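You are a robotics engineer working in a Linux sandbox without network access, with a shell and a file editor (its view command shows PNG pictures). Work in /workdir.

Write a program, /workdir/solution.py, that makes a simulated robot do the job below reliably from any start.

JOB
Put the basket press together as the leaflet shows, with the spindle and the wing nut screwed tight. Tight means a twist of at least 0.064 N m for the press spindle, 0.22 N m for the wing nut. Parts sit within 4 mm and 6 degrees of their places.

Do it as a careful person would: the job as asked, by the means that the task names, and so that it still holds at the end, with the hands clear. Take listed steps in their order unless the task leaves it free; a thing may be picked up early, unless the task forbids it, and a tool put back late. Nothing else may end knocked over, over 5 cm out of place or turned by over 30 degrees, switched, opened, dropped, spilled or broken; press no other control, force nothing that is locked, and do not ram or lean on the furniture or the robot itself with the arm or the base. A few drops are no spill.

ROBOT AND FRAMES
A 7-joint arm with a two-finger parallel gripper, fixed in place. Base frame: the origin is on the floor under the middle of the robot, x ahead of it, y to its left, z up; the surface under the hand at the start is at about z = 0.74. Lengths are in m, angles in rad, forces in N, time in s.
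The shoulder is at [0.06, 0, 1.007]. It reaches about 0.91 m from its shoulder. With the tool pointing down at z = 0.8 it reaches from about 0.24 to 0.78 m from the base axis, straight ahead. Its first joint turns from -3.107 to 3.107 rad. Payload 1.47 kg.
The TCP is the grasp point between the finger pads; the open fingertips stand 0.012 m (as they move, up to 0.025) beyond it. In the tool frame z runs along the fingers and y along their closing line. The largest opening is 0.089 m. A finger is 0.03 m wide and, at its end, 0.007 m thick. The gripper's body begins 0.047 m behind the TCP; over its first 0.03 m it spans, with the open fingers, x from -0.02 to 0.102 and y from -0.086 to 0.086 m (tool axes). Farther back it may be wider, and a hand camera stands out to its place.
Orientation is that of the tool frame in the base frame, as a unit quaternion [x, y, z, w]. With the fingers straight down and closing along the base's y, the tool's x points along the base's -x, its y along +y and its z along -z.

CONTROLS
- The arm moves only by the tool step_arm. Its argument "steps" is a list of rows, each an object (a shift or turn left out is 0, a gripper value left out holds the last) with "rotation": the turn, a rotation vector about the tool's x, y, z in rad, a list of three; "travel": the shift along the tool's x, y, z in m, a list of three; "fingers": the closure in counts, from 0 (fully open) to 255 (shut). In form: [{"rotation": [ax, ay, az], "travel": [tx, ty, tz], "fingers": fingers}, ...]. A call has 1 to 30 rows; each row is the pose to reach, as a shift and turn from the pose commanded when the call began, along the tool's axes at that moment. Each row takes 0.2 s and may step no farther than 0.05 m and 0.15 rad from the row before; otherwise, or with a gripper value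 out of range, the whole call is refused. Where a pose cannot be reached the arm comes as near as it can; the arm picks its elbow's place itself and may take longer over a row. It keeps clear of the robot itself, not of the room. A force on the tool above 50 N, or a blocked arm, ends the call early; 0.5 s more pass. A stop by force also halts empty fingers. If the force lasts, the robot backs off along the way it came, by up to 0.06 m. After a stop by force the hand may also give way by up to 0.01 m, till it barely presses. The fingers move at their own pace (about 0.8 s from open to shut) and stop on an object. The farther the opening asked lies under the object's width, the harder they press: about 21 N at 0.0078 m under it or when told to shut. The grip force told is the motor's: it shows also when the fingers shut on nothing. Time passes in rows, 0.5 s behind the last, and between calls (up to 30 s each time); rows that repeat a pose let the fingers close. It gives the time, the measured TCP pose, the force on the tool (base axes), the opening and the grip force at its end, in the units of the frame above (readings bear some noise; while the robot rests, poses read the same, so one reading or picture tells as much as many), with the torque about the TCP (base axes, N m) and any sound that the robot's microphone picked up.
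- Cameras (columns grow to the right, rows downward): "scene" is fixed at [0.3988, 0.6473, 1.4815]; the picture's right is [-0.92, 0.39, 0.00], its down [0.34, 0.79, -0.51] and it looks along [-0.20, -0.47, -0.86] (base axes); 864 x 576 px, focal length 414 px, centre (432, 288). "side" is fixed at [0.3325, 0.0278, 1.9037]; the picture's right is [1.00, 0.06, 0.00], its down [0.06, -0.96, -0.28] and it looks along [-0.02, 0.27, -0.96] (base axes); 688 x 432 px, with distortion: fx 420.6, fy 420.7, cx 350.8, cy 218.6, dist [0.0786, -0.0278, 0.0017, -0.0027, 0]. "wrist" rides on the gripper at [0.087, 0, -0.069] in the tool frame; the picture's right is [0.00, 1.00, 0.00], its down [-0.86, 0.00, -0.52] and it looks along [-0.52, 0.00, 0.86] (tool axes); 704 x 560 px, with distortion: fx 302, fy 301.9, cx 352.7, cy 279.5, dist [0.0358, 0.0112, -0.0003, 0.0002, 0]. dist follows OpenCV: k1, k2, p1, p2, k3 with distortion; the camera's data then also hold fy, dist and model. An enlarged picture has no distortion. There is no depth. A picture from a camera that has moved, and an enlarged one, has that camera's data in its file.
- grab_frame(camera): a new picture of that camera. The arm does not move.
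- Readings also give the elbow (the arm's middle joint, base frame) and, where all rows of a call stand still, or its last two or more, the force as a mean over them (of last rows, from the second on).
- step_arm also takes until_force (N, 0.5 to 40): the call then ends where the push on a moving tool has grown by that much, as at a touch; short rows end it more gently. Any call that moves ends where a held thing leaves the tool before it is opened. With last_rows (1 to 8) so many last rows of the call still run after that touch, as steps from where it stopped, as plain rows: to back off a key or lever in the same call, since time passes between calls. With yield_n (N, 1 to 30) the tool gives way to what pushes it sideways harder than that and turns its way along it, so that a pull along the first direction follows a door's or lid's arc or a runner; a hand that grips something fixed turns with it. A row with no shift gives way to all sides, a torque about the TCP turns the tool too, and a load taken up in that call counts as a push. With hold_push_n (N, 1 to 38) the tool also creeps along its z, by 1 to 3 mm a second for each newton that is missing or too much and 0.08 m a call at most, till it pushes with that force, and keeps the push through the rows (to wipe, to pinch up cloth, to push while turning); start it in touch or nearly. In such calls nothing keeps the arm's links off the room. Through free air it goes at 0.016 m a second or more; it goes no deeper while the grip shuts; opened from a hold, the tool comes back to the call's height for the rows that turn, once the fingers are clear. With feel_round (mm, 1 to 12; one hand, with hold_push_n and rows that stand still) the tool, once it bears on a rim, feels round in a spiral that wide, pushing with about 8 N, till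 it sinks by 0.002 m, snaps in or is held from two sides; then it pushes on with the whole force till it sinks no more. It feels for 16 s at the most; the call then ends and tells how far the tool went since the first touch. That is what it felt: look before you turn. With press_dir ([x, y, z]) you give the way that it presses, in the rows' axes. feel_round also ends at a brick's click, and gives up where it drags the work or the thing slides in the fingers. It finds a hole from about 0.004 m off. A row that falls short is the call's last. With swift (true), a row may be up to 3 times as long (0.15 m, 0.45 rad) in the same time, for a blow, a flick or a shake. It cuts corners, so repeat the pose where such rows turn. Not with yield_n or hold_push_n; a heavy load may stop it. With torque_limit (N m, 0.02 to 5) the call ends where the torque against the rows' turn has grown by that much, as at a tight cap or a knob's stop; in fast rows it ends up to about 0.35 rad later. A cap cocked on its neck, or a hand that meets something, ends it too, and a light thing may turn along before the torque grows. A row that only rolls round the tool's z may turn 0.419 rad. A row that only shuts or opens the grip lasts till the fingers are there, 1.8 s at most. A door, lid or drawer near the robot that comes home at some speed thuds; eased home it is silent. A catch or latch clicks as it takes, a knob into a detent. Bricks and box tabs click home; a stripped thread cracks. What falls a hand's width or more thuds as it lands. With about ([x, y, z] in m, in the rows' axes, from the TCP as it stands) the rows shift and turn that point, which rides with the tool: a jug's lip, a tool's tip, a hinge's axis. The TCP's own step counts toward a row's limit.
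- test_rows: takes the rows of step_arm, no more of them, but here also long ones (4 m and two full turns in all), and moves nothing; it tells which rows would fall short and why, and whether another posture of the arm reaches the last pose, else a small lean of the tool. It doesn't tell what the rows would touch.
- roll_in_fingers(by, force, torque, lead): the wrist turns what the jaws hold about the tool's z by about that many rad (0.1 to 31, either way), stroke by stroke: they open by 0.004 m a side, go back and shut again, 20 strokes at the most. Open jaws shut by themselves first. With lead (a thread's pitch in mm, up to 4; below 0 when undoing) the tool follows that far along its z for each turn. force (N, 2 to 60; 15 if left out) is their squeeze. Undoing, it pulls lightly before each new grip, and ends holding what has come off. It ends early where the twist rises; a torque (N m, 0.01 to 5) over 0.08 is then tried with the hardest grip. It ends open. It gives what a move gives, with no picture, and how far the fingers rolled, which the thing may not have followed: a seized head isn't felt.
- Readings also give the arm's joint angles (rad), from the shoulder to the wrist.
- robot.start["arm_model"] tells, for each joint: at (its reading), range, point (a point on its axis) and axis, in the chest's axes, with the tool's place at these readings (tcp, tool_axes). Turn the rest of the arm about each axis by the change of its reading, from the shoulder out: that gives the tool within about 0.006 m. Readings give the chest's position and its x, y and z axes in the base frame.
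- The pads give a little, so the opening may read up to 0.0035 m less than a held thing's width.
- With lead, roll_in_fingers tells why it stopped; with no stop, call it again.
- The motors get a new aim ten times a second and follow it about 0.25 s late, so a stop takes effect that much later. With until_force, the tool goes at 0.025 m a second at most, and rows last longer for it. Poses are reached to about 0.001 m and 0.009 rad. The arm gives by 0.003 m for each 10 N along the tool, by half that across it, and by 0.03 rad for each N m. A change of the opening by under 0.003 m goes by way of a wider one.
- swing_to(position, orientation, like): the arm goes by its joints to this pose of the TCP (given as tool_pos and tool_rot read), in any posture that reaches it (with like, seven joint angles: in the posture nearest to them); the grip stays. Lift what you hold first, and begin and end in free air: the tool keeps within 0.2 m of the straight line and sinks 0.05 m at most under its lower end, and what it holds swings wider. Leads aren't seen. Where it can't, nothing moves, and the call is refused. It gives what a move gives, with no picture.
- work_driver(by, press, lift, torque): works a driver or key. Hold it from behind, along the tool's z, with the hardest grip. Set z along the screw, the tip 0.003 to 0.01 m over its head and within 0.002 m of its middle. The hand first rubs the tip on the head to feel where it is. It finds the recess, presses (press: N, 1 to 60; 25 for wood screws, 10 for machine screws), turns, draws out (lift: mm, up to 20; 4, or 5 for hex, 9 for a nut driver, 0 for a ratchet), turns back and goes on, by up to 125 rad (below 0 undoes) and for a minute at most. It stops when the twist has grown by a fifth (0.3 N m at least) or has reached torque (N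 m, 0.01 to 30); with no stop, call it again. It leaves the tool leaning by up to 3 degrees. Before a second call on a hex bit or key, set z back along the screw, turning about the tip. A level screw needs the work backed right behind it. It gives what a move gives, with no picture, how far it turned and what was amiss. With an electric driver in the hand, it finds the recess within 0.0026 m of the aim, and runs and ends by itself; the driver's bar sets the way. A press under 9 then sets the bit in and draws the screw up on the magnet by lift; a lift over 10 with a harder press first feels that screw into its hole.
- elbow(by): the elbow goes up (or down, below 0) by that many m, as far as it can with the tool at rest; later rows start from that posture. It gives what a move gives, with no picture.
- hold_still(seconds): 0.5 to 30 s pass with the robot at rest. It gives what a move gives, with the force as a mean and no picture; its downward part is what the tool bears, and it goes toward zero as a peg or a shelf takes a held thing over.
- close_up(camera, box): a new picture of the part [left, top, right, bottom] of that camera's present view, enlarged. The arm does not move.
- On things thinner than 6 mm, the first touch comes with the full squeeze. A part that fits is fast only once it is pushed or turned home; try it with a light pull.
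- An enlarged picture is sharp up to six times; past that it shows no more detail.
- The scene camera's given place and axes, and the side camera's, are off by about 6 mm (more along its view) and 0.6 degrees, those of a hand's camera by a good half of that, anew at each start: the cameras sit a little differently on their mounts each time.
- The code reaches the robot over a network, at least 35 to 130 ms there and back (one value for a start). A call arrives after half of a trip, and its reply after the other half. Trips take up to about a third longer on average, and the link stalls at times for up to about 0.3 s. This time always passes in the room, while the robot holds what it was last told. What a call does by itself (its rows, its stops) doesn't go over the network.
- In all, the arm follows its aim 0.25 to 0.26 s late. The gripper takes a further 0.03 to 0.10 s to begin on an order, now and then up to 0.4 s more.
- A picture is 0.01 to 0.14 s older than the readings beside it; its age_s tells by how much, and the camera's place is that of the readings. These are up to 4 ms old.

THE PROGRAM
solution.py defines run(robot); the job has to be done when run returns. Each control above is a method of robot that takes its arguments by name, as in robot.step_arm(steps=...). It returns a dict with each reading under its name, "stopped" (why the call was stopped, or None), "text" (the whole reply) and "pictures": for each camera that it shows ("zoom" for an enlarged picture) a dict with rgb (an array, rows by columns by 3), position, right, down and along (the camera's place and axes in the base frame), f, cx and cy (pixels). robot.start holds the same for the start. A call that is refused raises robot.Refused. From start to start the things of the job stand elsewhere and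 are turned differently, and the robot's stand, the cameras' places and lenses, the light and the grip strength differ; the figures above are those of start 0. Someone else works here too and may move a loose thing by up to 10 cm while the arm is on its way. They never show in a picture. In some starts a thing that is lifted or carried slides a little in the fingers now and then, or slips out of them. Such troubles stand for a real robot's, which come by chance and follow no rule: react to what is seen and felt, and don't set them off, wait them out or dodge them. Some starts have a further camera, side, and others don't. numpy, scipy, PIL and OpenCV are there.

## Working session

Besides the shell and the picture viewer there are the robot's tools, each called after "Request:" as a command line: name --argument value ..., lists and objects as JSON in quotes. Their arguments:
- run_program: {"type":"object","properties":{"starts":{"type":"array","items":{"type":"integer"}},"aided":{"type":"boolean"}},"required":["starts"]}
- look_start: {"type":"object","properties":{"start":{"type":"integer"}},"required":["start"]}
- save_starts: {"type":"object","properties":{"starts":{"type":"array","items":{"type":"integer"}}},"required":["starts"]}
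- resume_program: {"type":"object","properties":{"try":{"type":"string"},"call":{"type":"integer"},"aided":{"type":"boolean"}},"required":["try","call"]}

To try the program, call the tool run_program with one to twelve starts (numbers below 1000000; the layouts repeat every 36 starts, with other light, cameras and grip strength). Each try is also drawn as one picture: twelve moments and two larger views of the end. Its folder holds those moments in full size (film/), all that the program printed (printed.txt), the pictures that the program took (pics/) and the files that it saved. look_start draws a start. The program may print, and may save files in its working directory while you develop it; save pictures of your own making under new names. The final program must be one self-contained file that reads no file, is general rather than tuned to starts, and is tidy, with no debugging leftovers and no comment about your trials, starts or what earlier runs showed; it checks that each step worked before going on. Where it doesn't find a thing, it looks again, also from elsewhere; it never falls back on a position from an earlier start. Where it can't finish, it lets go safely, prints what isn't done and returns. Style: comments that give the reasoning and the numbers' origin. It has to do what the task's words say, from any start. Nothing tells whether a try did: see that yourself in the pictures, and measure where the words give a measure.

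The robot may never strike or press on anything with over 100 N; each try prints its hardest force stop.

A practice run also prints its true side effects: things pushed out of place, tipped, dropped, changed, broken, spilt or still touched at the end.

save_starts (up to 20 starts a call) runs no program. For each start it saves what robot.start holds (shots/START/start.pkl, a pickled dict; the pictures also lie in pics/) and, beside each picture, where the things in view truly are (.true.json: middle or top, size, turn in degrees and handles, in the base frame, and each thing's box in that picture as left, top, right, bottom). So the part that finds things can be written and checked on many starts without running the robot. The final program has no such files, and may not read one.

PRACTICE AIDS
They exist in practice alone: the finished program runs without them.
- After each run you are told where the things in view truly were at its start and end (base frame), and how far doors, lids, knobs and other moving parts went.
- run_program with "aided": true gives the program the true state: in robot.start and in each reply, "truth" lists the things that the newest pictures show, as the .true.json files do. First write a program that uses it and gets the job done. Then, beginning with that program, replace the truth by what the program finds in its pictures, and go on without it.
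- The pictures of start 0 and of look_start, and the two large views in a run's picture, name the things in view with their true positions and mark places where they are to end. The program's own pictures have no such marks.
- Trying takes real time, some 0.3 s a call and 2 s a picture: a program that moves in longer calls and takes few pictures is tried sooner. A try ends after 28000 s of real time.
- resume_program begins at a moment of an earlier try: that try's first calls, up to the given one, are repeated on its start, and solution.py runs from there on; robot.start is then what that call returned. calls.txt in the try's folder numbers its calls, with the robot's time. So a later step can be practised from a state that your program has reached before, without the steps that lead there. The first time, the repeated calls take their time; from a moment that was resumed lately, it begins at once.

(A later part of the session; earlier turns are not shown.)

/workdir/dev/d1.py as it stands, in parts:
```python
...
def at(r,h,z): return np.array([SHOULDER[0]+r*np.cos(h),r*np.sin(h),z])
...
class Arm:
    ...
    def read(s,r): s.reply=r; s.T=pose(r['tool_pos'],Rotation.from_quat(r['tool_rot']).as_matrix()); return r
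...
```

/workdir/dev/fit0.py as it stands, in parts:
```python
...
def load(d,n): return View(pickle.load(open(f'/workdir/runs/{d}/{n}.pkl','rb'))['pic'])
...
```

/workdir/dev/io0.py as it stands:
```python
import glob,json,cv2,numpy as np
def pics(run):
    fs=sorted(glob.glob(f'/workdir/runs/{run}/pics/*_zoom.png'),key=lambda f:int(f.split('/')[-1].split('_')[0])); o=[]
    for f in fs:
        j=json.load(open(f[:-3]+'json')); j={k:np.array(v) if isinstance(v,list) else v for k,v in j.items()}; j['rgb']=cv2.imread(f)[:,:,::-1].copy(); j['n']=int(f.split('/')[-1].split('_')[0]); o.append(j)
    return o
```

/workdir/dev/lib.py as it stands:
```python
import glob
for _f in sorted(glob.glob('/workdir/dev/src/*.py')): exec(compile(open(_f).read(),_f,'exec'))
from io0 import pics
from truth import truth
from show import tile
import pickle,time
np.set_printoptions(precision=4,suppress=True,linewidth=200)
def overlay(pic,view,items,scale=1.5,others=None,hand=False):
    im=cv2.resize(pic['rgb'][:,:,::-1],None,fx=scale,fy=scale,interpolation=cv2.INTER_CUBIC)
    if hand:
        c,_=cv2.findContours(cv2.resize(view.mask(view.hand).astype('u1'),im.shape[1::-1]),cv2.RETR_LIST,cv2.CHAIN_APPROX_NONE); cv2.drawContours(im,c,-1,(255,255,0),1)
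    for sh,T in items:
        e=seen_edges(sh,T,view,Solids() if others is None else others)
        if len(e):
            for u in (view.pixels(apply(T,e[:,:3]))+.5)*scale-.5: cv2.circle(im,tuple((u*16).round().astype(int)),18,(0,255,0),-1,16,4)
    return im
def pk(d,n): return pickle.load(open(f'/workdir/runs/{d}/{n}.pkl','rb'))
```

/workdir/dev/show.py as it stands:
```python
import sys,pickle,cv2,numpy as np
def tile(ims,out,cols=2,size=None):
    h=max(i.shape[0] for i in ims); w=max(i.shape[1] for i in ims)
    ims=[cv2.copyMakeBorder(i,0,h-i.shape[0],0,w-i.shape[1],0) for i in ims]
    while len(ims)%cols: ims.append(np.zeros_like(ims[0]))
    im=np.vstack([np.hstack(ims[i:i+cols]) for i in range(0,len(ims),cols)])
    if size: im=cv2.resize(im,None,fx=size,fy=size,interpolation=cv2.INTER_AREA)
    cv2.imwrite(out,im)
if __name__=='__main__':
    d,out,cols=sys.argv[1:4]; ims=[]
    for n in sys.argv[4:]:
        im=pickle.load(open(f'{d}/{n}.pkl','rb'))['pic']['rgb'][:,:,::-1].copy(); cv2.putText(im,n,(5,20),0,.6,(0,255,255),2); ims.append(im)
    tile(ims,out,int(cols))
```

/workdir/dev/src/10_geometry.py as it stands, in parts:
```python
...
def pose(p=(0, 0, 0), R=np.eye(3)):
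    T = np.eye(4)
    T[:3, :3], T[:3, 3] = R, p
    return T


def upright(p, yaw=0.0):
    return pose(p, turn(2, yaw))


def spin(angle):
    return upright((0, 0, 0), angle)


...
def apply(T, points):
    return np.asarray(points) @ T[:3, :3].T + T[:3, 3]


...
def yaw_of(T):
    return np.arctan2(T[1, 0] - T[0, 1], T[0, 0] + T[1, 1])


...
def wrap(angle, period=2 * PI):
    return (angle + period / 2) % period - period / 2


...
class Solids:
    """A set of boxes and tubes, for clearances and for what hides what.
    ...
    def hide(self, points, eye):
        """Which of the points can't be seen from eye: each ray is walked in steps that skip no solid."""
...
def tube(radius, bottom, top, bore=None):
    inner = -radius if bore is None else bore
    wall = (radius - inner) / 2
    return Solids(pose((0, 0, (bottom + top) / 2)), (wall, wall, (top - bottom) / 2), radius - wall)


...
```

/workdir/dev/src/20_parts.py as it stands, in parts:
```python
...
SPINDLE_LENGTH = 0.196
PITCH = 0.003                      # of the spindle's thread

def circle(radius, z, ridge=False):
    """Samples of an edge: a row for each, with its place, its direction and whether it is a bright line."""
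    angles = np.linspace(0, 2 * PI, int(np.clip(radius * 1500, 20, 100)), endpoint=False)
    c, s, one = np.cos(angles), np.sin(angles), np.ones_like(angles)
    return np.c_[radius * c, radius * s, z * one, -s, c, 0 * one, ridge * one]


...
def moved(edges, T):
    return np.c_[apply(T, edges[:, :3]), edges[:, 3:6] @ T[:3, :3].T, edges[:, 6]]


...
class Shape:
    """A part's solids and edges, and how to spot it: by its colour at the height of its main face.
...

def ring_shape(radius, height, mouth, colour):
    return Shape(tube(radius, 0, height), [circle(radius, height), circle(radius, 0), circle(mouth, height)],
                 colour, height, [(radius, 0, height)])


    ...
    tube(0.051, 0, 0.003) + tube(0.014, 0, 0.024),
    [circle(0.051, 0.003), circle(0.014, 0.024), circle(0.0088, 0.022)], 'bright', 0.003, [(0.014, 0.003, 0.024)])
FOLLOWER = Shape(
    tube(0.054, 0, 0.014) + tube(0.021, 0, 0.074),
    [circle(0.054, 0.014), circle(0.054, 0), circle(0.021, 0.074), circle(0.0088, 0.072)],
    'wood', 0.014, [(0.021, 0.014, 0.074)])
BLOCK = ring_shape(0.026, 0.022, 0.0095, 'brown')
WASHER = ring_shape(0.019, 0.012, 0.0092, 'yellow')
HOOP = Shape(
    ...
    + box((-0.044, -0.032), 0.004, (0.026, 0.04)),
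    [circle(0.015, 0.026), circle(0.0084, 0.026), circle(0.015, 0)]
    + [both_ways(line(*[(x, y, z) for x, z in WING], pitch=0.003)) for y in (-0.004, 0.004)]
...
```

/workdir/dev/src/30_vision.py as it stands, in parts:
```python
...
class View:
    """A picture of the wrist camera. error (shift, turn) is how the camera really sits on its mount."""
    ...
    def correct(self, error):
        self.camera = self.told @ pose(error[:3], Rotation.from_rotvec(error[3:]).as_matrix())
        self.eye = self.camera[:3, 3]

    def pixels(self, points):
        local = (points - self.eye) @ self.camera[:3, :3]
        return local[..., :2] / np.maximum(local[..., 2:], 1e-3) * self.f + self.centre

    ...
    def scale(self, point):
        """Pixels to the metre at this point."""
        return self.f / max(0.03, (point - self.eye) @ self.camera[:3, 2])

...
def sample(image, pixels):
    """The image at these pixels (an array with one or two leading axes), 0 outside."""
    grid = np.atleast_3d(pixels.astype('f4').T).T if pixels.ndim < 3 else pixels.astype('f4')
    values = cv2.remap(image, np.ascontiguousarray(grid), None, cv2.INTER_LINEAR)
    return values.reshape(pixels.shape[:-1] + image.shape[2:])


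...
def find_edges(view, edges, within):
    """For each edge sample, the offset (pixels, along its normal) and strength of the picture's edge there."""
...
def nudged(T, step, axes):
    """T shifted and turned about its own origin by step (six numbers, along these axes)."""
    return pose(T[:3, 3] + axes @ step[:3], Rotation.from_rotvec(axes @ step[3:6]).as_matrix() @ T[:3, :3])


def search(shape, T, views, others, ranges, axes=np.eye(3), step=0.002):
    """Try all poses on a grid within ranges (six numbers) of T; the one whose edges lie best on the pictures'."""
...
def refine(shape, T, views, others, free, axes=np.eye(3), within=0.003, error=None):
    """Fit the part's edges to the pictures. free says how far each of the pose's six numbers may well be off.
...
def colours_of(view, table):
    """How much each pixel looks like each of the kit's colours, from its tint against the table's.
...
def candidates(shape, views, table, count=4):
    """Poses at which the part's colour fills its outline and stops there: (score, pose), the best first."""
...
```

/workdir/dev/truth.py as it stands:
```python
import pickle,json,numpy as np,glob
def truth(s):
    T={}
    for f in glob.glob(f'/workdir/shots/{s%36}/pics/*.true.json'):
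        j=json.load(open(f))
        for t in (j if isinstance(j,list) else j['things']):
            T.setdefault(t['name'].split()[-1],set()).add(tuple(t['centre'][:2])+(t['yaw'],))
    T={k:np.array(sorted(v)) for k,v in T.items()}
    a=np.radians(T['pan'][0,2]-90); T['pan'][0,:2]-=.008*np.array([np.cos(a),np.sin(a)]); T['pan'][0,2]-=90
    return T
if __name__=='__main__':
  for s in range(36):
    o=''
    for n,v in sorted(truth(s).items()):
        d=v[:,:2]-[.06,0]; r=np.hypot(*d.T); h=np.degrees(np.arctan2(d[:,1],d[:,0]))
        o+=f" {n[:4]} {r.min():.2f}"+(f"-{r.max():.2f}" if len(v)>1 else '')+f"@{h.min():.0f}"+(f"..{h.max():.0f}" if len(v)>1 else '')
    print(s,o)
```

View /workdir/dev/a.jpg

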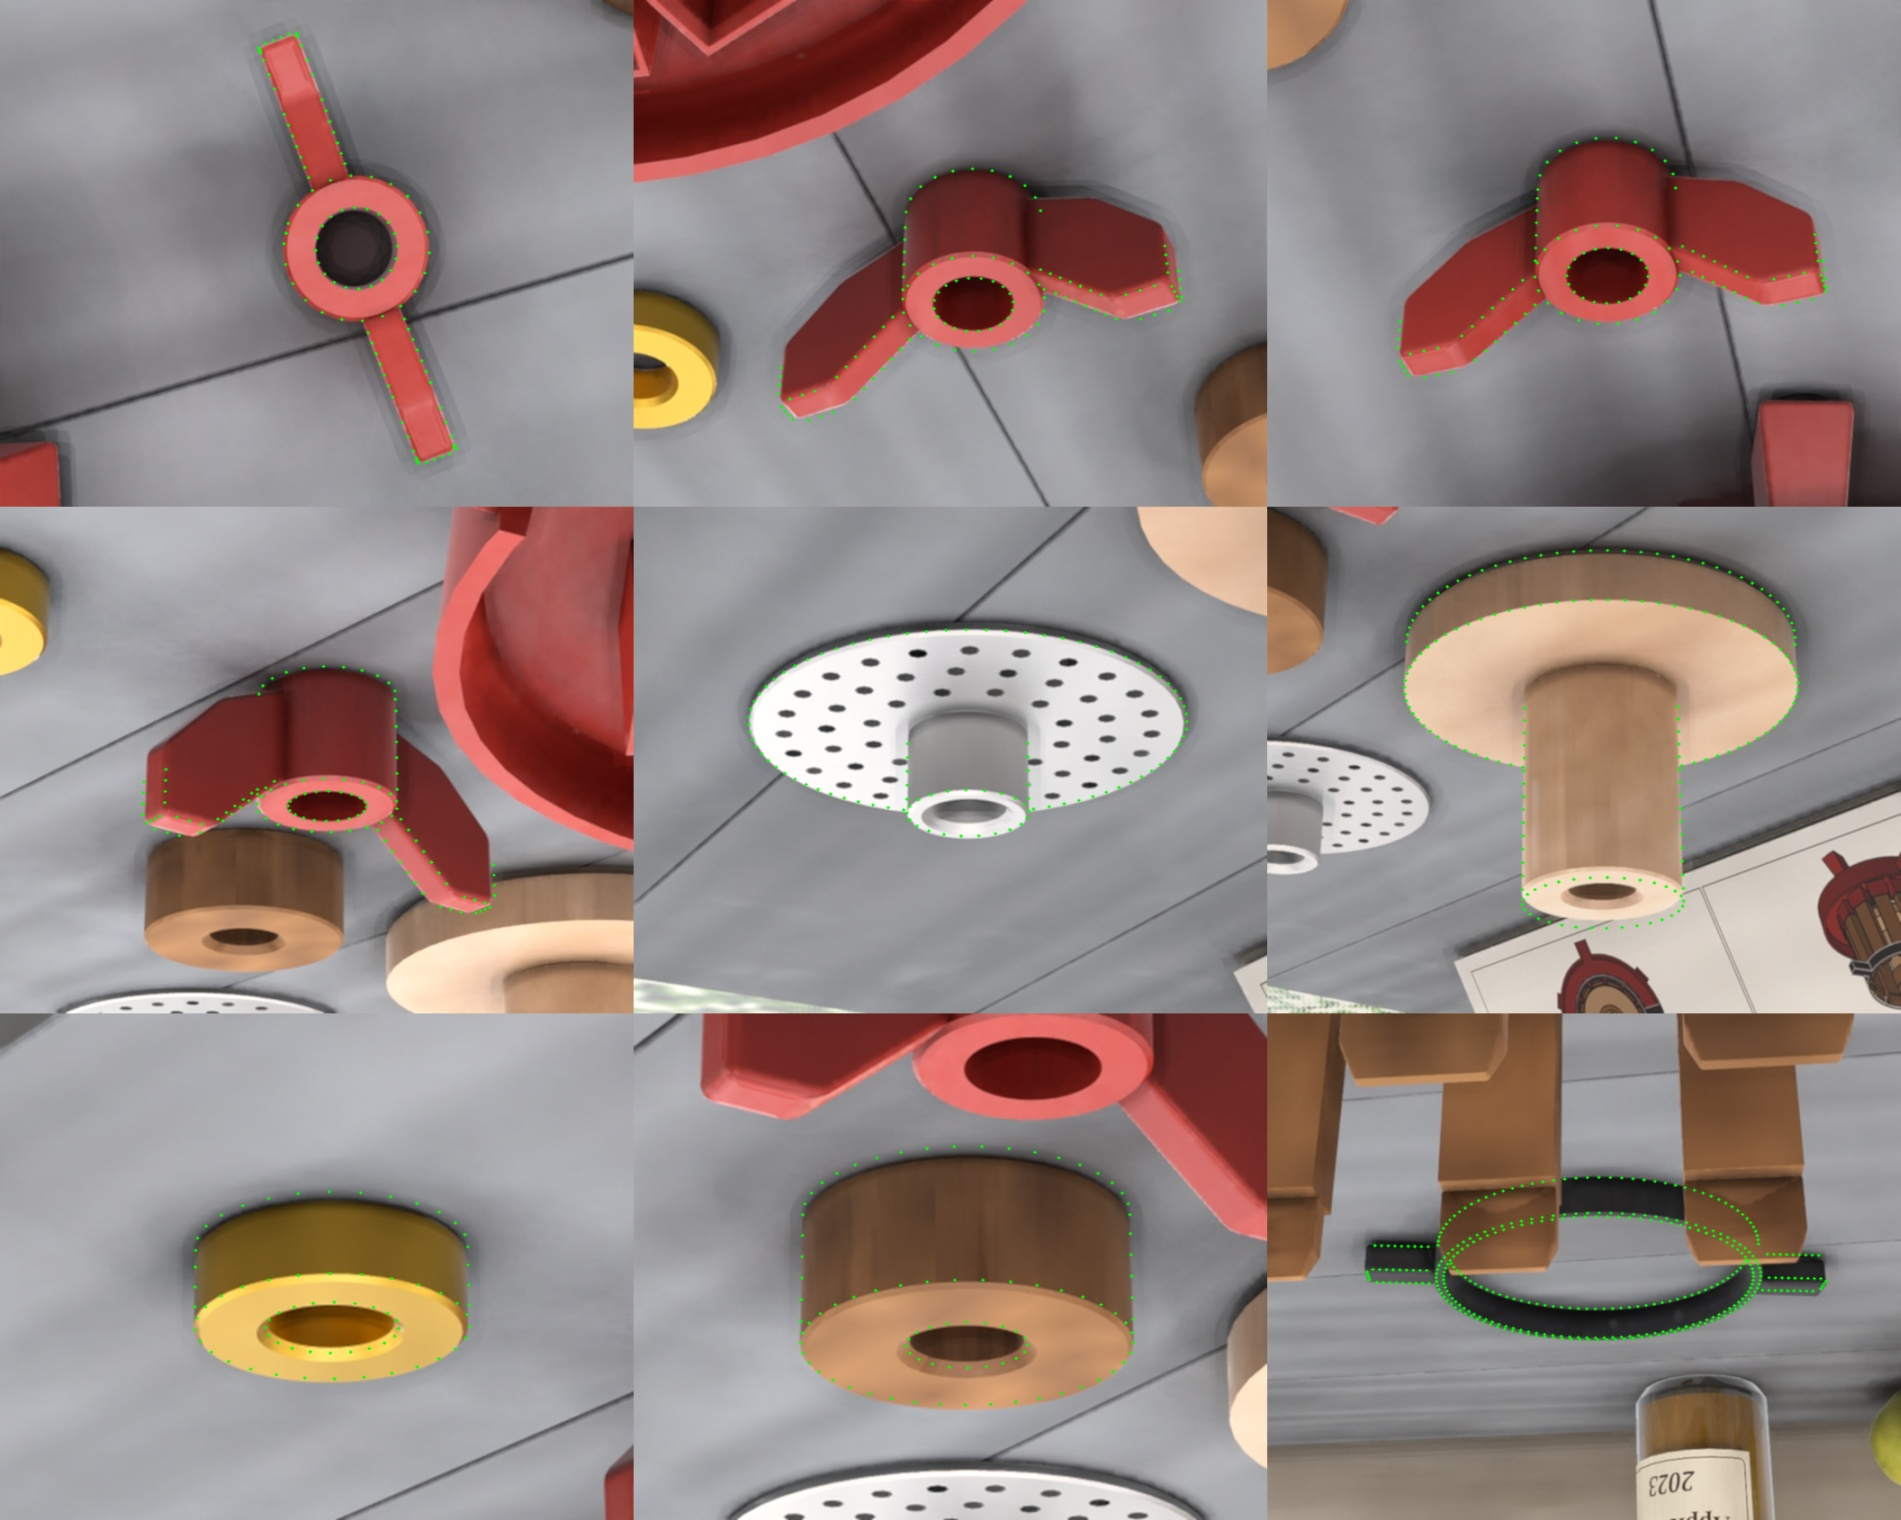

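```bash
cd /workdir/dev; cat > t2.py <<'EOF'
from lib import *
from scipy.optimize import least_squares
err=np.array([.64,-1.07,5,-2.55,-11.06,9.35])/1000
def fitc(V,sh,T,r,z,w=.0015):
    x=np.array([T[0,3],T[1,3],z,r])
    for ww in (w,w*.6,w*.4):
        F=[]
        for v in V:
            e=moved(circle(x[3],x[2]),upright((x[0],x[1],TABLE))); ang=np.linspace(0,2*PI,len(e),endpoint=False)
            e0=moved(circle(r,z),T)
            if len(e0)!=len(e): e0=e
            ok=~(sh.solids.at(T)+v.hand).hide(e0[:,:3]+[0,0,.0005],v.eye)
            if ok.sum()<3: continue
            p,n,s=find_edges(v,e[ok],ww*v.scale(T[:3,3])); g=s>FAINT
            F.append((v,ang[ok][g],p[g],n[g]))
        def res(x): return np.concatenate([((v.pixels(np.c_[x[0]+x[3]*np.cos(a),x[1]+x[3]*np.sin(a),0*a+TABLE+x[2]])-p)*n).sum(1) for v,a,p,n in F])
        o=least_squares(res,x,loss='cauchy',f_scale=1,x_scale=.001); x=o.x
    return (1000*x).round(1),np.median(abs(o.fun)).round(2),len(o.fun)
for name,sh,xy,cs in [('follower',FOLLOWER,(.667,-.198),[(.054,.016),(.054,0),(.021,.074),(.0088,.072)]),('disc',DISC,(.656,-.352),[(.051,.003),(.014,.024),(.0088,.022)]),('washer',WASHER,(.4194,-.1453),[(.019,.012),(.019,0.001),(.0088,.010)]),('block',BLOCK,(.5624,-.2228),[(.026,.022),(.026,.001),(.0088,.02)]),('nut',NUT,(.5086,-.1332),[(.015,.026),(.0084,.026),(.015,0)])]:
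    P=[pickle.load(open(f,'rb')) for f in sorted(glob.glob(f'/workdir/runs/005_start23/{name}[0-9].pkl'))]
    V=[View(p['pic'],p['w'],err) for p in P]
    T=upright((*xy,TABLE),.08); T=search(sh,T,V,Solids(),[.004,.004,0,0,0,0]); T,q=refine(sh,T,V,Solids(),[.005,.005,0,0,0,.1*(sh.period>0)])
    print(name,len(V),T[:3,3])
    for r,z in cs: print('   ',r,z,*fitc(V,sh,T,r,z))
EOF
python3 t2.py; cat d1.py; ls ../runs
```

```text
follower 2 [ 0.6667 -0.1992  0.74  ]
    0.054 0.016 [ 666.7 -198.8   16.5   54.1] 0.41 150
    0.054 0 [ 700.1 -238.3  -23.6   60.8] 0.0 2
    0.021 0.074 [ 666.7 -199.2   73.6   21. ] 0.29 58
    0.0088 0.072 [ 662.1 -196.8 -629.2   33.3] nan 0
disc 2 [ 0.6548 -0.3527  0.74  ]
    0.051 0.003 [ 654.8 -352.8    2.8   51. ] 0.59 131
    0.014 0.024 [ 655.1 -353.4   23.3   13.7] 0.42 36
    0.0088 0.022 [ 656.9 -354.5  257.6    1.4] 0.1 20
washer 4 [ 0.4191 -0.1459  0.74  ]
    0.019 0.012 [ 419.3 -145.2   11.3   19. ] 1.05 112
    0.019 0.001 [ 419.2 -145.1    0.8   18.9] 0.57 45
    0.0088 0.01 [ 419.4 -145.2   10.7    8.7] 0.71 60
block 4 [ 0.5622 -0.2221  0.74  ]
    0.026 0.022 [ 562.1 -222.7   21.2   26. ] 1.21 149
    0.026 0.001 [ 562.  -222.5    0.6   26. ] 0.31 56
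    0.0088 0.02 [ 562.  -222.6   19.9    8.8] 0.57 59
nut 4 [ 0.5086 -0.1332  0.74  ]
    0.015 0.026 [ 508.7 -133.    25.3   15.1] 0.66 84
    0.0084 0.026 [ 508.6 -133.1   26.2    8.3] 0.52 80
    0.015 0 [ 508.7 -133.     1.1   15.1] 0.3 33
import numpy as np
from scipy.spatial.transform import Rotation
SHOULDER=np.array([.06,0,1.007])
def turn(axis,a): return Rotation.from_rotvec(np.eye(3)[axis]*a).as_matrix()
def pose(p=(0,0,0),R=np.eye(3)):
    T=np.eye(4); T[:3,:3]=R; T[:3,3]=p; return T
FLIP=np.diag([1.,-1,-1])
def hand_pose(p,yaw,tilt=0.): return pose(p,turn(2,yaw)@FLIP@turn(1,tilt))
def polar(p): return np.hypot(p[0]-SHOULDER[0],p[1]),np.arctan2(p[1],p[0]-SHOULDER[0])
def at(r,h,z): return np.array([SHOULDER[0]+r*np.cos(h),r*np.sin(h),z])
def wrap(a): return (a+np.pi)%(2*np.pi)-np.pi
def slack(T):
    d=T[:3,3]-.247*T[:3,2]-SHOULDER; a=d@T[:3,2]; return .649-np.hypot(np.sqrt(d@d-a*a)-.076,a)
CAM=np.array([.0867,0,-.0693]); AX=np.array([-.5176,0,.8556])
def split(T):
    r,h=polar(T[:3,3]); M=T[:3,:3]@FLIP; yaw=np.arctan2(M[1,0]-M[0,1],M[0,0]+M[1,1])
    return np.r_[r,h,T[2,3],wrap(yaw-h),Rotation.from_matrix(turn(2,-yaw)@M).as_rotvec()]
def join(c): return pose(at(*c[:3]),turn(2,c[1]+c[3])@Rotation.from_rotvec(c[4:]).as_matrix()@FLIP)
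class Arm:
    def __init__(s,robot): s.robot=robot; s.read(robot.start)
    def read(s,r): s.reply=r; s.T=pose(r['tool_pos'],Rotation.from_quat(r['tool_rot']).as_matrix()); return r
    def rows(s,Ts,**kw):
        I=np.linalg.inv(s.T); st=[{'travel':(I@T)[:3,3].tolist(),'rotation':Rotation.from_matrix((I@T)[:3,:3]).as_rotvec().tolist()} for T in Ts]
        return s.read(s.robot.step_arm(steps=st,**kw))
    def move(s,T):
        while True:
            a,b=split(s.T),split(T); d=b-a
            n=int(np.ceil(max(np.linalg.norm([d[0],d[1]*max(a[0],b[0]),d[2]])/.045,(abs(d[1]+d[3])+np.linalg.norm(d[4:]))/.14,1)))
            r=s.rows([join(a+d*k/n) for k in range(1,min(n,30)+1)])
            if n<=30 or r['stopped']: break
        if r['stopped'] or 'short' in r['text']: print(r['text'])
    def snap(s,box=(0,0,704,560)):
        r=s.robot.close_up(camera='wrist',box=list(box)); return r['pictures']['zoom']
def cam_pose(c,yaw,tilt):
    T=hand_pose(c,yaw,tilt); T[:3,3]-=T[:3,:3]@CAM; return T
def run(robot):
    a=Arm(robot); pan=[t for t in robot.start['truth'] if 'pan' in t['name']][0]; pan=np.array(pan['centre']); rp,hp=polar(pan)
    h=polar(a.T[:3,3])[1]; T=a.T.copy(); T[2,3]=1.15; a.rows([pose(a.T[:3,3]+(T-a.T)[:3,3]*k/4,T[:3,:3]) for k in range(1,5)])
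    T=cam_pose(at(.42,h,1.27),h,.5)
    q=a.reply['joint angles'][6]; a.rows([a.T@pose(R=turn(2,-q*k/8)) for k in range(1,9)])
    a.read(robot.elbow(by=.3)); a.move(T); a.snap()
    for r,dh,z,t in [(.50,.6,1.24,.5),(.54,0,1.24,.55),(.58,-.5,1.24,.55)]:
        a.move(cam_pose(at(r,hp+dh,z),hp+dh,t)); a.snap()
    for rho,t,d in [(-1.6,-.2,.42),(0,.4,.3),(1.6,-.2,.42),(2.3,.3,.34)]:
        T=hand_pose((0,0,0),hp+rho,t); c=pan+[0,0,.03]-d*T[:3,:3]@AX; T=cam_pose(c,hp+rho,t)
        while slack(T)<.03: T[:3,3]-=.01*np.array([np.cos(hp),np.sin(hp),0])
        a.move(T); a.snap((152,100,552,420))
002_start1
004_start7
005_start23
006_start23
007_start23
007_start59
008_start23
009_start23
010_start23
012_start16
013_start0
013_start1
013_start10
013_start19
013_start20
013_start27
013_start28
013_start29
013_start31
013_start32
013_start35
013_start9
numpy/_core/fromnumeric.py:3860: RuntimeWarning: Mean of empty slice.
  return _methods._mean(a, axis=axis, dtype=dtype,
numpy/_core/_methods.py:144: RuntimeWarning: invalid value encountered in scalar divide
  ret = ret.dtype.type(ret / rcount)
```

```bash
cd /workdir/dev; python3 - <<'EOF'
s=open('src/20_parts.py').read()
s=s.replace("""    return Shape(tube(radius, 0, height), [circle(radius, height), circle(radius, 0), circle(mouth, height)],
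                 colour, height, [(radius, 0, height)])""","""    return Shape(tube(radius, 0, height),
                 [circle(radius, height - ROUNDED), circle(radius, ROUNDED), circle(BORE, height - 0.0018)],
                 colour, height, [(radius, 0, height)])""")
s=s.replace("def ring_shape(radius, height, mouth, colour):","def ring_shape(radius, height, colour):")
s=s.replace("ring_shape(0.026, 0.022, 0.0095, 'brown')","ring_shape(0.026, 0.022, 'brown')").replace("ring_shape(0.019, 0.012, 0.0092, 'yellow')","ring_shape(0.019, 0.012, 'yellow')")
s=s.replace("PITCH = 0.003 ","BORE = 0.0088                      # radius of the holes that go over the spindle, under their chamfers\nROUNDED = 0.0007                   # by so much a rounded corner shifts the edge that one sees\nPITCH = 0.003 ")
s=s.replace("""    tube(0.054, 0, 0.014) + tube(0.021, 0, 0.074),
    [circle(0.054, 0.014), circle(0.054, 0), circle(0.021, 0.074), circle(0.0088, 0.072)],
    'wood', 0.014, [(0.021, 0.014, 0.074)])""","""    tube(0.054, 0, 0.016) + tube(0.021, 0, 0.074),
    [circle(0.054, 0.016), circle(0.054, ROUNDED), circle(0.021, 0.074 - ROUNDED), circle(BORE, 0.072)],
    'wood', 0.016, [(0.021, 0.016, 0.074)])""")
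s=s.replace("circle(0.014, 0.024), circle(0.0088, 0.022)","circle(0.014, 0.024 - ROUNDED), circle(BORE, 0.022)")
s=s.replace("[circle(0.015, 0.026), circle(0.0084, 0.026), circle(0.015, 0)]","[circle(0.015, 0.026 - ROUNDED), circle(0.0084, 0.026), circle(0.015, ROUNDED)]")
open('src/20_parts.py','w').write(s)
EOF
cat show.py pics.py; python3 pics.py 013_start27 4 0.7
```

```text
import sys,pickle,cv2,numpy as np
def tile(ims,out,cols=2,size=None):
    h=max(i.shape[0] for i in ims); w=max(i.shape[1] for i in ims)
    ims=[cv2.copyMakeBorder(i,0,h-i.shape[0],0,w-i.shape[1],0) for i in ims]
    while len(ims)%cols: ims.append(np.zeros_like(ims[0]))
    im=np.vstack([np.hstack(ims[i:i+cols]) for i in range(0,len(ims),cols)])
    if size: im=cv2.resize(im,None,fx=size,fy=size,interpolation=cv2.INTER_AREA)
    cv2.imwrite(out,im)
if __name__=='__main__':
    d,out,cols=sys.argv[1:4]; ims=[]
    for n in sys.argv[4:]:
        im=pickle.load(open(f'{d}/{n}.pkl','rb'))['pic']['rgb'][:,:,::-1].copy(); cv2.putText(im,n,(5,20),0,.6,(0,255,255),2); ims.append(im)
    tile(ims,out,int(cols))
import sys,glob,cv2
from show import tile
d=sys.argv[1]; cols=int(sys.argv[2]); sc=float(sys.argv[3]); fs=sorted(glob.glob(f'/workdir/runs/{d}/pics/*_zoom.png'),key=lambda f:int(f.split('/')[-1].split('_')[0]))
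if len(sys.argv)>4: fs=[f for f in fs if any(int(a.split('-')[0])<=int(f.split('/')[-1].split('_')[0])<=int(a.split('-')[-1]) for a in sys.argv[4:])]
ims=[]
for f in fs:
    im=cv2.imread(f); cv2.putText(im,f.split('/')[-1].split('_')[0],(5,30),0,1,(0,255,255),2); ims.append(im)
tile(ims,'/workdir/dev/a.jpg',cols,sc)
```

View /workdir/dev/a.jpg

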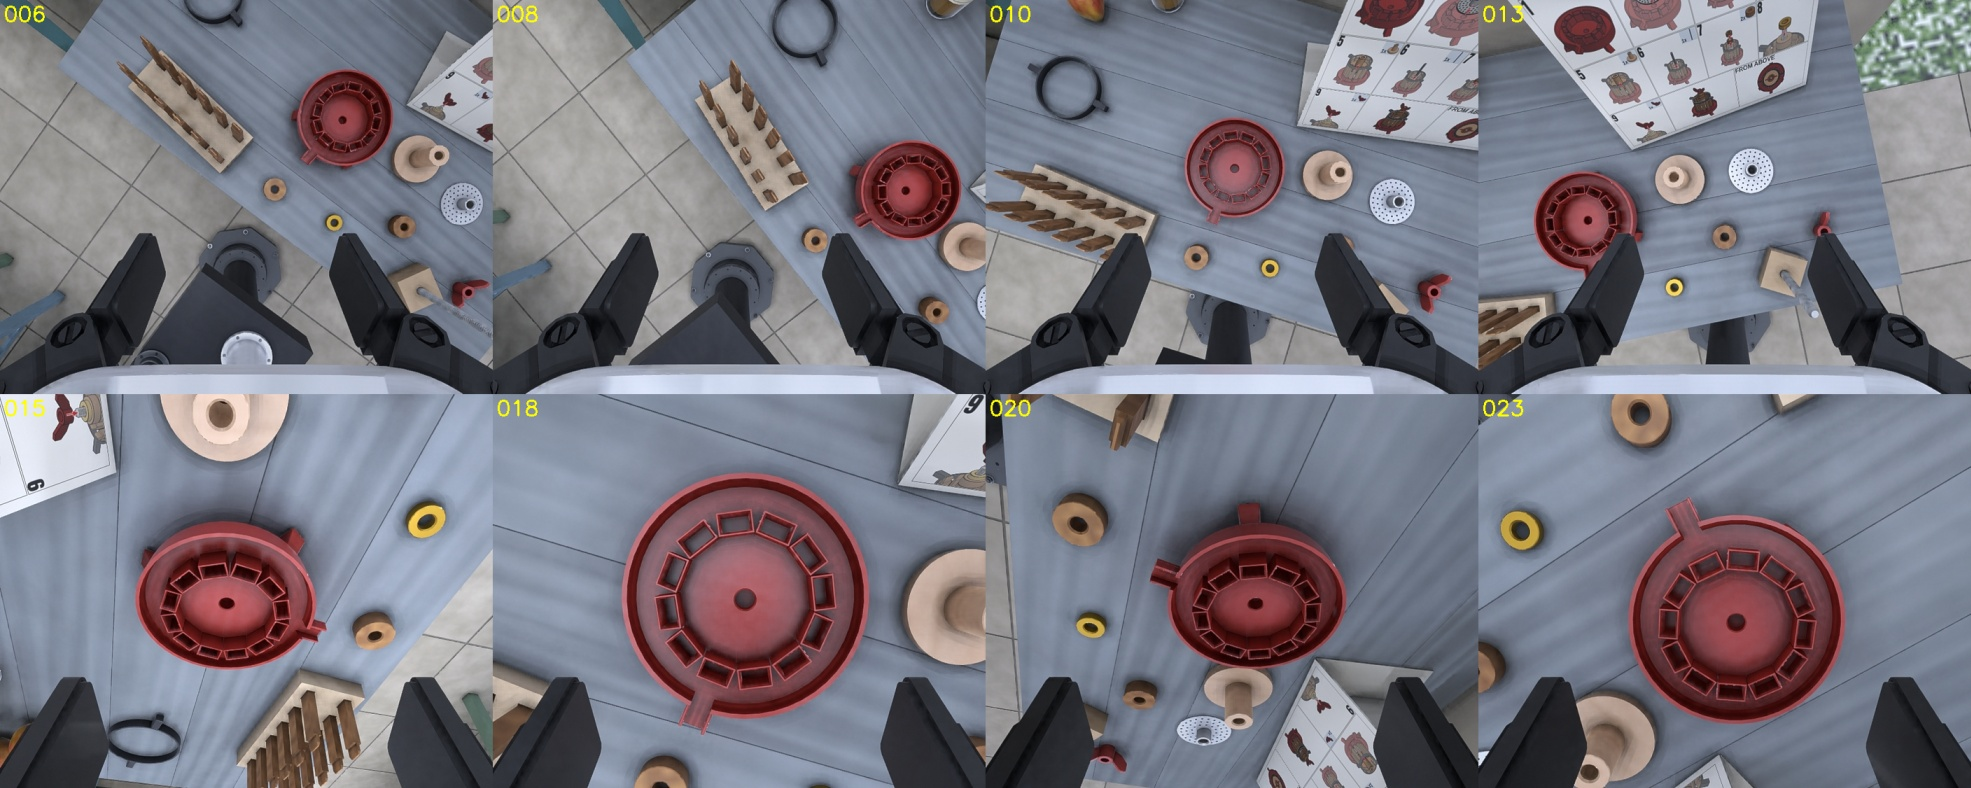

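```bash
cd /workdir/dev; cat > t3.py <<'EOF'
from lib import *
import sys
ims=[]
for s in [0,1,9,10,19,20,27,28,29,31,32,35]:
    P=pics(f'013_start{s}'); V=[View(p,OPEN,np.zeros(6)) for p in P]; tr=truth(s)
    t=time.time(); table=np.median(V[0].image[:300,:,1:].reshape(-1,2),0)
    c=candidates(PAN,V[:1],table); print(s,table,[(round(a,2),(b[:2,3]-tr['pan'][0,:2]).round(3)) for a,b in c],round(time.time()-t,2))
    ims.append(P[0]['rgb'][:,:,::-1])
tile(ims,'a.jpg',4,.6)
EOF
python3 t3.py
```

```text
0 [-0.0617 -0.1243] [(np.float32(0.91), array([-0.002,  0.003])), (np.float32(0.3), array([-0.044, -0.054])), (np.float32(0.28), array([-0.044,  0.06 ])), (np.float32(0.25), array([0.046, 0.054]))] 0.12
1 [0.0732 0.1223] [(np.float32(0.89), array([-0.001, -0.004])), (np.float32(0.29), array([-0.043, -0.061])), (np.float32(0.27), array([0.065, 0.02 ])), (np.float32(0.25), array([-0.046,  0.05 ]))] 0.09
9 [-0.0675 -0.064 ] [(np.float32(0.88), array([-0.004,  0.002])), (np.float32(0.31), array([-0.046,  0.059])), (np.float32(0.26), array([ 0.05 , -0.043])), (np.float32(0.26), array([-0.073, -0.01 ]))] 0.1
10 [-0.0335 -0.088 ] [(np.float32(0.93), array([-0.006,  0.004])), (np.float32(0.29), array([-0.048, -0.053])), (np.float32(0.26), array([-0.048,  0.061])), (np.float32(0.25), array([0.063, 0.016]))] 0.1
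19 [0.0506 0.1085] [(np.float32(0.88), array([-0.009,  0.004])), (np.float32(0.3), array([-0.051,  0.061])), (np.float32(0.27), array([ 0.042, -0.044])), (np.float32(0.26), array([-0.051, -0.053]))] 0.1
20 [ 0.004  -0.0223] [(np.float32(0.87), array([-0.001, -0.001])), (np.float32(0.28), array([ 0.068, -0.013])), (np.float32(0.28), array([-0.025,  0.065])), (np.float32(0.25), array([-0.034, -0.064]))] 0.1
27 [-0.0457 -0.0946] [(np.float32(0.93), array([0.001, 0.002])), (np.float32(0.29), array([-0.041,  0.059])), (np.float32(0.26), array([-0.044, -0.052])), (np.float32(0.25), array([ 0.07, -0.01]))] 0.09
28 [ 0.0167 -0.0046] [(np.float32(0.94), array([-0.004, -0.007])), (np.float32(0.28), array([-0.046,  0.05 ])), (np.float32(0.28), array([-0.046, -0.064])), (np.float32(0.25), array([0.065, 0.005]))] 0.1
29 [-0.0266 -0.0589] [(np.float32(0.92), array([0.002, 0.002])), (np.float32(0.3), array([-0.043,  0.056])), (np.float32(0.29), array([0.053, 0.05 ])), (np.float32(0.24), array([-0.061, -0.031]))] 0.1
31 [0.048  0.0698] [(np.float32(0.83), array([-0.004, -0.02 ])), (np.float32(0.29), array([-0.049, -0.074])), (np.float32(0.28), array([ 0.05 , -0.065])), (np.float32(0.22), array([-0.064,  0.019]))] 0.1
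32 [ 0.0059 -0.0288] [(np.float32(0.93), array([-0.003, -0.003])), (np.float32(0.28), array([-0.045, -0.06 ])), (np.float32(0.25), array([0.066, 0.009])), (np.float32(0.24), array([0.021, 0.063]))] 0.09
35 [ 0.0185 -0.0123] [(np.float32(0.9), array([-0.011,  0.005])), (np.float32(0.29), array([-0.053,  0.062])), (np.float32(0.26), array([-0.053, -0.052])), (np.float32(0.26), array([ 0.037, -0.046]))] 0.11
```

View /workdir/dev/a.jpg

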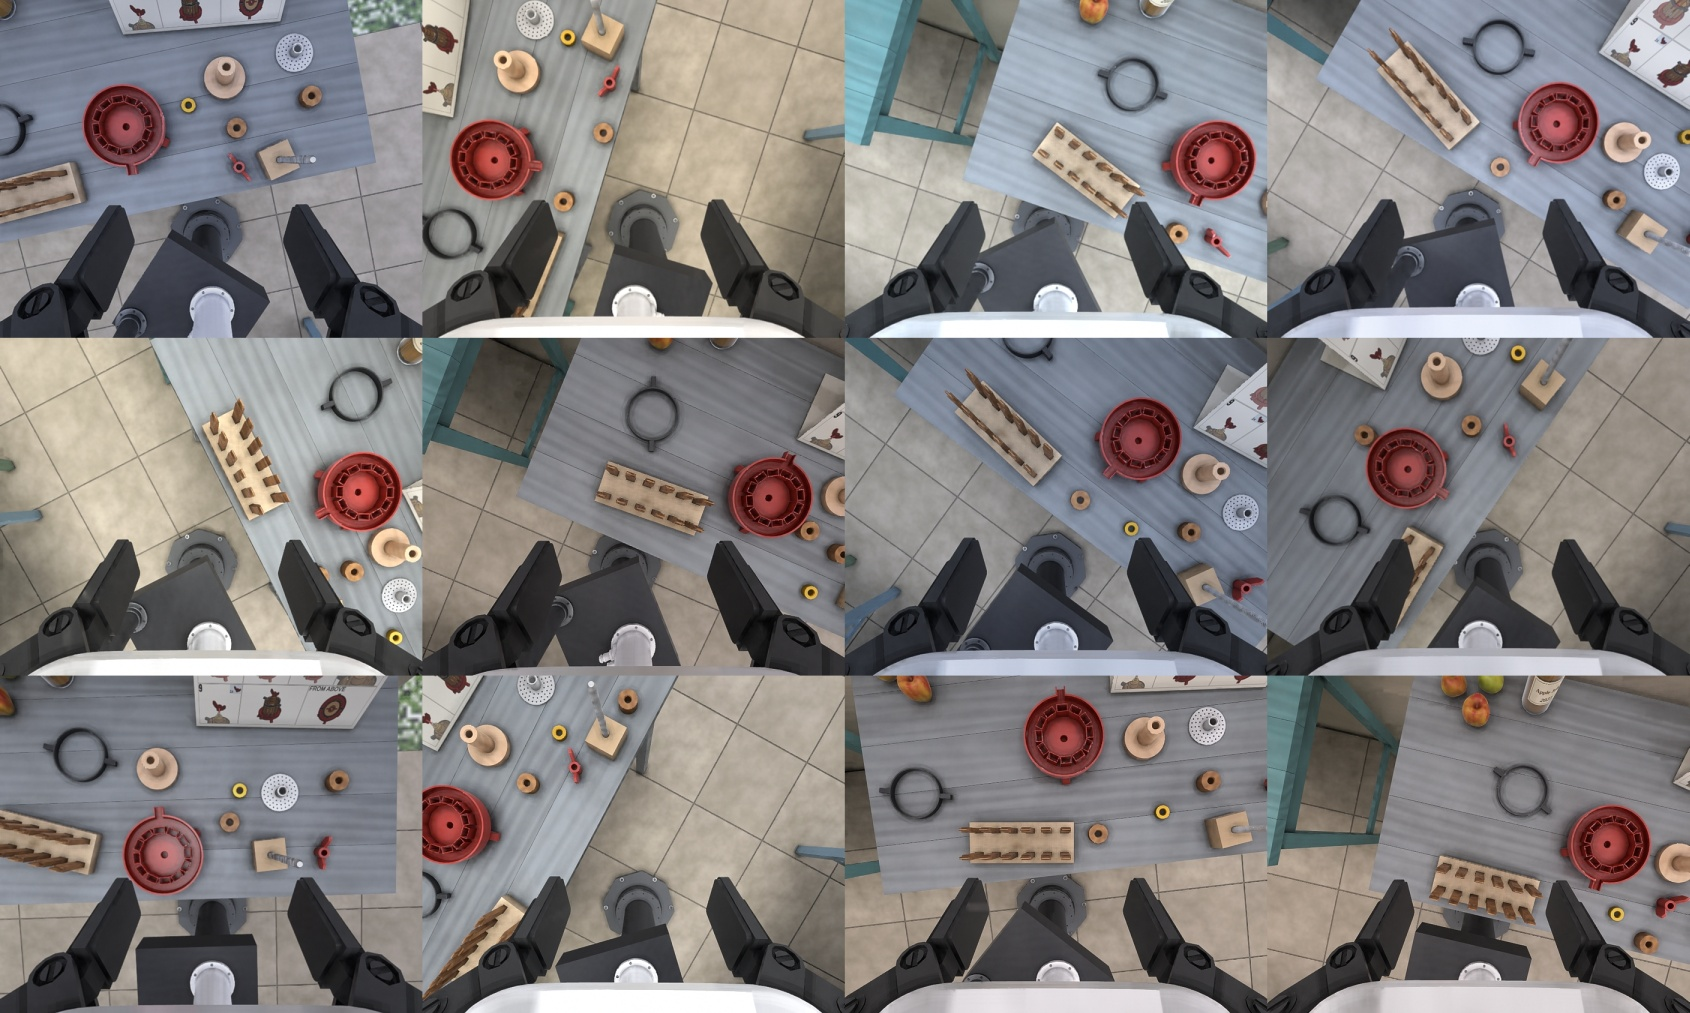

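```bash
cd /workdir/dev; cat > t4.py <<'EOF'
from lib import *
from scipy.optimize import least_squares
def pan_yaw(T, views, table):
    yaws = np.arange(0, 2 * PI, 0.01)
    spins = np.array([pose(T[:3, 3]) @ spin(yaw) for yaw in yaws])
    spout = np.array(list(itertools.product((0.112, 0.118), (-0.008, 0, 0.008), [0.052], [1])))
    rims = np.c_[PAN.edges[PAN.edges[:, 6] > 0, :3], np.ones((PAN.edges[:, 6] > 0).sum())]
    red, lines = 0, 0
    for view in views:
        light = view.image[..., 0]
        ridges = cv2.GaussianBlur(light, (0, 0), 0.001 * view.scale(T[:3, 3])) - cv2.GaussianBlur(light, (0, 0), 0.003 * view.scale(T[:3, 3]))
        red = red + sample(colours_of(view, table)['red'], view.pixels((spout @ spins.transpose(0, 2, 1))[..., :3])).mean(1)
        lines = lines + sample(ridges, view.pixels((rims @ spins.transpose(0, 2, 1))[..., :3])).mean(1)
    return yaws[np.argmax(red / red.std() + lines / lines.std())]
for s in [0,1,9,10,19,20,27,28,29,31,32,35]:
    P=pics(f'013_start{s}'); V=[View(p,OPEN,np.zeros(6)) for p in P]; tr=truth(s)
    t=time.time(); table=np.median(V[0].image[:300,:,1:].reshape(-1,2),0)
    T=candidates(PAN,V[:1],table)[0][1]
    fits=[]
    for v in V[5:6]+V[:5]+V[6:]:
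        Ti=search(PAN,T,[v],Solids(),[.025,.025,0,0,0,0])
        if not fits: Ti=upright(Ti[:3,3],pan_yaw(Ti,[v],table)); T=Ti
        Ti,q=refine(PAN,Ti,[v],Solids(),[.005,.005,0,0,0,.05]); fits.append((v,Ti,q))
    print(s,np.degrees(wrap(yaw_of(T)-np.radians(tr['pan'][0,2]))).round(1),[round(q,2) for _,_,q in fits],round(time.time()-t,2))
    fits=[f for f in fits if f[2]>.5]
    pts=PAN.edges[::12,:3]; tg=[v.pixels(apply(Ti,pts)) for v,Ti,q in fits]
    def misses(x):
        for v,_,_ in fits: v.correct(x[:6])
        return np.concatenate([(v.pixels(apply(nudged(T,np.r_[x[6:8],0,0,0,x[8]],np.eye(3)),pts))-g).ravel() for (v,_,_),g in zip(fits,tg)])
    x=least_squares(misses,np.zeros(9),x_scale=.01).x; misses(x); T=nudged(T,np.r_[x[6:8],0,0,0,x[8]],np.eye(3)); err=x[:6].copy(); W=[f[0] for f in fits]
    T1,q=refine(PAN,T,W,Solids(),[.003,.003,0,0,0,.03],error=err); e1=err.copy()
    print('   ',(1000*x[:6]).round(1),(1000*err).round(1),round(q,2),(1000*(T1[:2,3]-tr['pan'][0,:2])).round(1),'spread',np.abs([1000*(refine(PAN,T1,[v],Solids(),[.003,.003,0,0,0,.03])[0]-T1)[:2,3] for v in W]).max(1).round(1))
    T2,q=refine(PAN,T1,W,Solids(),[.003,.003,0.01,0,0,.03],error=err); print('    zfree',round(1000*(T2[2,3]-TABLE),1),(1000*(err-e1)).round(1))
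EOF
python3 t4.py
```

```text
0 0.2 [np.float64(0.38), np.float64(0.83), np.float64(0.82), np.float64(0.6), np.float64(0.82), np.float64(0.58), np.float64(0.57), np.float64(0.43)] 0.74
    [ 1.8  0.1  4.8 -1.8 -0.6  3. ] [ 2.5  0.9  5.9 -0.2 -1.2  4.3] 0.96 [ 0.2 -0.8] spread [0.1 0.1 0.4 0.4 0.1 0.1]
    zfree -0.3 [ 0.  -0.4  0.2 -0.5 -0.  -0. ]
1 -0.4 [np.float64(0.85), np.float64(0.98), np.float64(0.96), np.float64(0.72), np.float64(0.94), np.float64(0.89), np.float64(0.91), np.float64(0.93)] 0.83
    [ 4.6  2.4  1.3 -2.2 -5.3  3.7] [ 4.8  2.   1.7 -3.4 -5.6  3.7] 0.95 [-0.8 -1. ] spread [0.  0.4 0.5 0.6 0.7 0.1 0.2 0. ]
    zfree -0.2 [ 0.   0.   0.2  0.3 -0.  -0.1]
9 -0.1 [np.float64(0.6), np.float64(0.92), np.float64(0.88), np.float64(0.93), np.float64(0.94), np.float64(0.96), np.float64(0.8), np.float64(0.71)] 0.74
    [ 0.9  0.7 -0.9  0.8 -0.4 -2.6] [ 1.2  1.3 -1.9  2.  -1.1 -2.9] 0.95 [0.4 0.9] spread [0.  0.2 0.2 0.5 0.3 0.3 0.2 0.3]
    zfree 0.5 [-0.1 -0.1 -0.4 -0.6  0.1 -0.3]
10 -0.4 [np.float64(0.56), np.float64(0.87), np.float64(0.75), np.float64(0.65), np.float64(0.95), np.float64(0.66), np.float64(0.58), np.float64(0.5)] 0.73
    [ 2.6  2.5 -1.1  0.1  4.9  0.6] [ 2.5  2.4 -2.4 -1.   5.3 -0.1] 0.9 [0.9 0.4] spread [0.2 0.4 0.1 0.3 0.4 0.3 0.4]
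    zfree 0.3 [-0.   0.1 -0.3 -0.3  0.1 -0.2]
19 0.2 [np.float64(0.56), np.float64(0.88), np.float64(0.89), np.float64(0.78), np.float64(0.94), np.float64(0.79), np.float64(0.61), np.float64(0.6)] 0.76
    [ 1.   0.2 -0.7 -2.7  4.7 -3.1] [ 1.8  0.3 -2.  -3.7  3.  -3.4] 0.87 [-0.6 -0.5] spread [0.1 0.7 0.8 1.2 0.2 1.4 0.3 0.1]
    zfree 0.3 [-0.  -0.  -0.3 -0.3  0.  -0.1]
20 0.3 [np.float64(0.51), np.float64(0.97), np.float64(0.95), np.float64(0.79), np.float64(0.91), np.float64(0.82), np.float64(0.58), np.float64(0.48)] 0.56
    [-1.2  3.4  2.6  6.6  2.8 -1.3] [-0.4  1.9  3.9  3.9  1.2 -0.8] 0.98 [0.3 0.3] spread [0.  0.4 0.5 0.2 0.3 0.  0. ]
    zfree -0.0 [ 0. -0.  0. -0.  0.  0.]
27 0.2 [np.float64(0.97), np.float64(0.96), np.float64(0.98), np.float64(0.94), np.float64(0.96), np.float64(0.89), np.float64(0.89), np.float64(0.98)] 0.63
    [ 0.2  1.6 -0.1 -1.8 -2.1 -0.2] [ 0.3  1.2 -0.6 -2.9 -2.1 -0.4] 0.97 [-0.5  0.3] spread [0.  0.5 0.4 0.3 0.3 0.1 0.  0. ]
    zfree 0.3 [-0.   0.  -0.2 -0.3  0.1 -0.1]
28 0.5 [np.float64(0.43), np.float64(0.86), np.float64(0.93), np.float64(0.74), np.float64(0.69), np.float64(0.54), np.float64(0.6), np.float64(0.5)] 0.59
    [-1.4 -1.3 -1.8 -8.1 -7.3 -0.5] [-1.2 -0.4 -2.8 -7.  -7.7 -1.9] 0.94 [ 0.2 -0.8] spread [0.6 0.2 0.5 0.2 0.2 0.2 0.2]
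    zfree 0.6 [-0.1  0.3 -0.5 -0.   0.3  0.1]
29 0.0 [np.float64(0.46), np.float64(0.74), np.float64(0.79), np.float64(0.77), np.float64(0.92), np.float64(0.94), np.float64(0.92), np.float64(0.46)] 1.23
    [-1.4  2.4  3.3  1.   0.1  3.4] [-1.7  2.2  4.6  0.7  1.   1.9] 0.94 [-0.1  0.9] spread [0.3 0.2 0.1 0.3 0.1 0. ]
    zfree -0.3 [-0.  -0.5  0.3 -0.7  0.  -0.1]
31 0.0 [np.float64(0.38), np.float64(0.82), np.float64(0.93), np.float64(0.83), np.float64(0.66), np.float64(0.48), np.float64(0.57), np.float64(0.4)] 0.68
    [-3.9  3.5 -3.6  2.9  0.5 -0.2] [-3.7  2.5 -5.1 -0.1 -1.1 -1.7] 0.95 [0.9 0. ] spread [1.  0.1 0.1 0.4 0. ]
    zfree -0.6 [ 0.3 -0.3  0.4 -0.2 -0.1  0.3]
32 -0.0 [np.float64(0.39), np.float64(0.68), np.float64(0.87), np.float64(0.75), np.float64(0.6), np.float64(0.51), np.float64(0.52), np.float64(0.44)] 1.23
    [-0.4  1.6 -4.2  5.  -0.5 -1.8] [ 1.   1.  -6.7  1.9 -3.6 -1.4] 0.98 [ 0.2 -0.2] spread [0.2 0.1 0.1 0.1 0.1 0.1]
    zfree -0.4 [ 0.  -0.5  0.3 -0.7 -0.  -0. ]
35 -2.2 [np.float64(0.32), np.float64(0.6), np.float64(0.56), np.float64(0.6), np.float64(0.67), np.float64(0.53), np.float64(0.54), np.float64(0.37)] 0.66
    [  4.9   0.9 -10.4  11.4 -13.2   3.7] [  0.4  -0.8 -11.4   6.1  -5.6  -3. ] 0.97 [-0.7  0. ] spread [0.3 0.6 0.3 0.  0.1 0.1]
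    zfree -0.0 [-0.1 -0.3  0.1 -0.7  0.2 -0.1]
```

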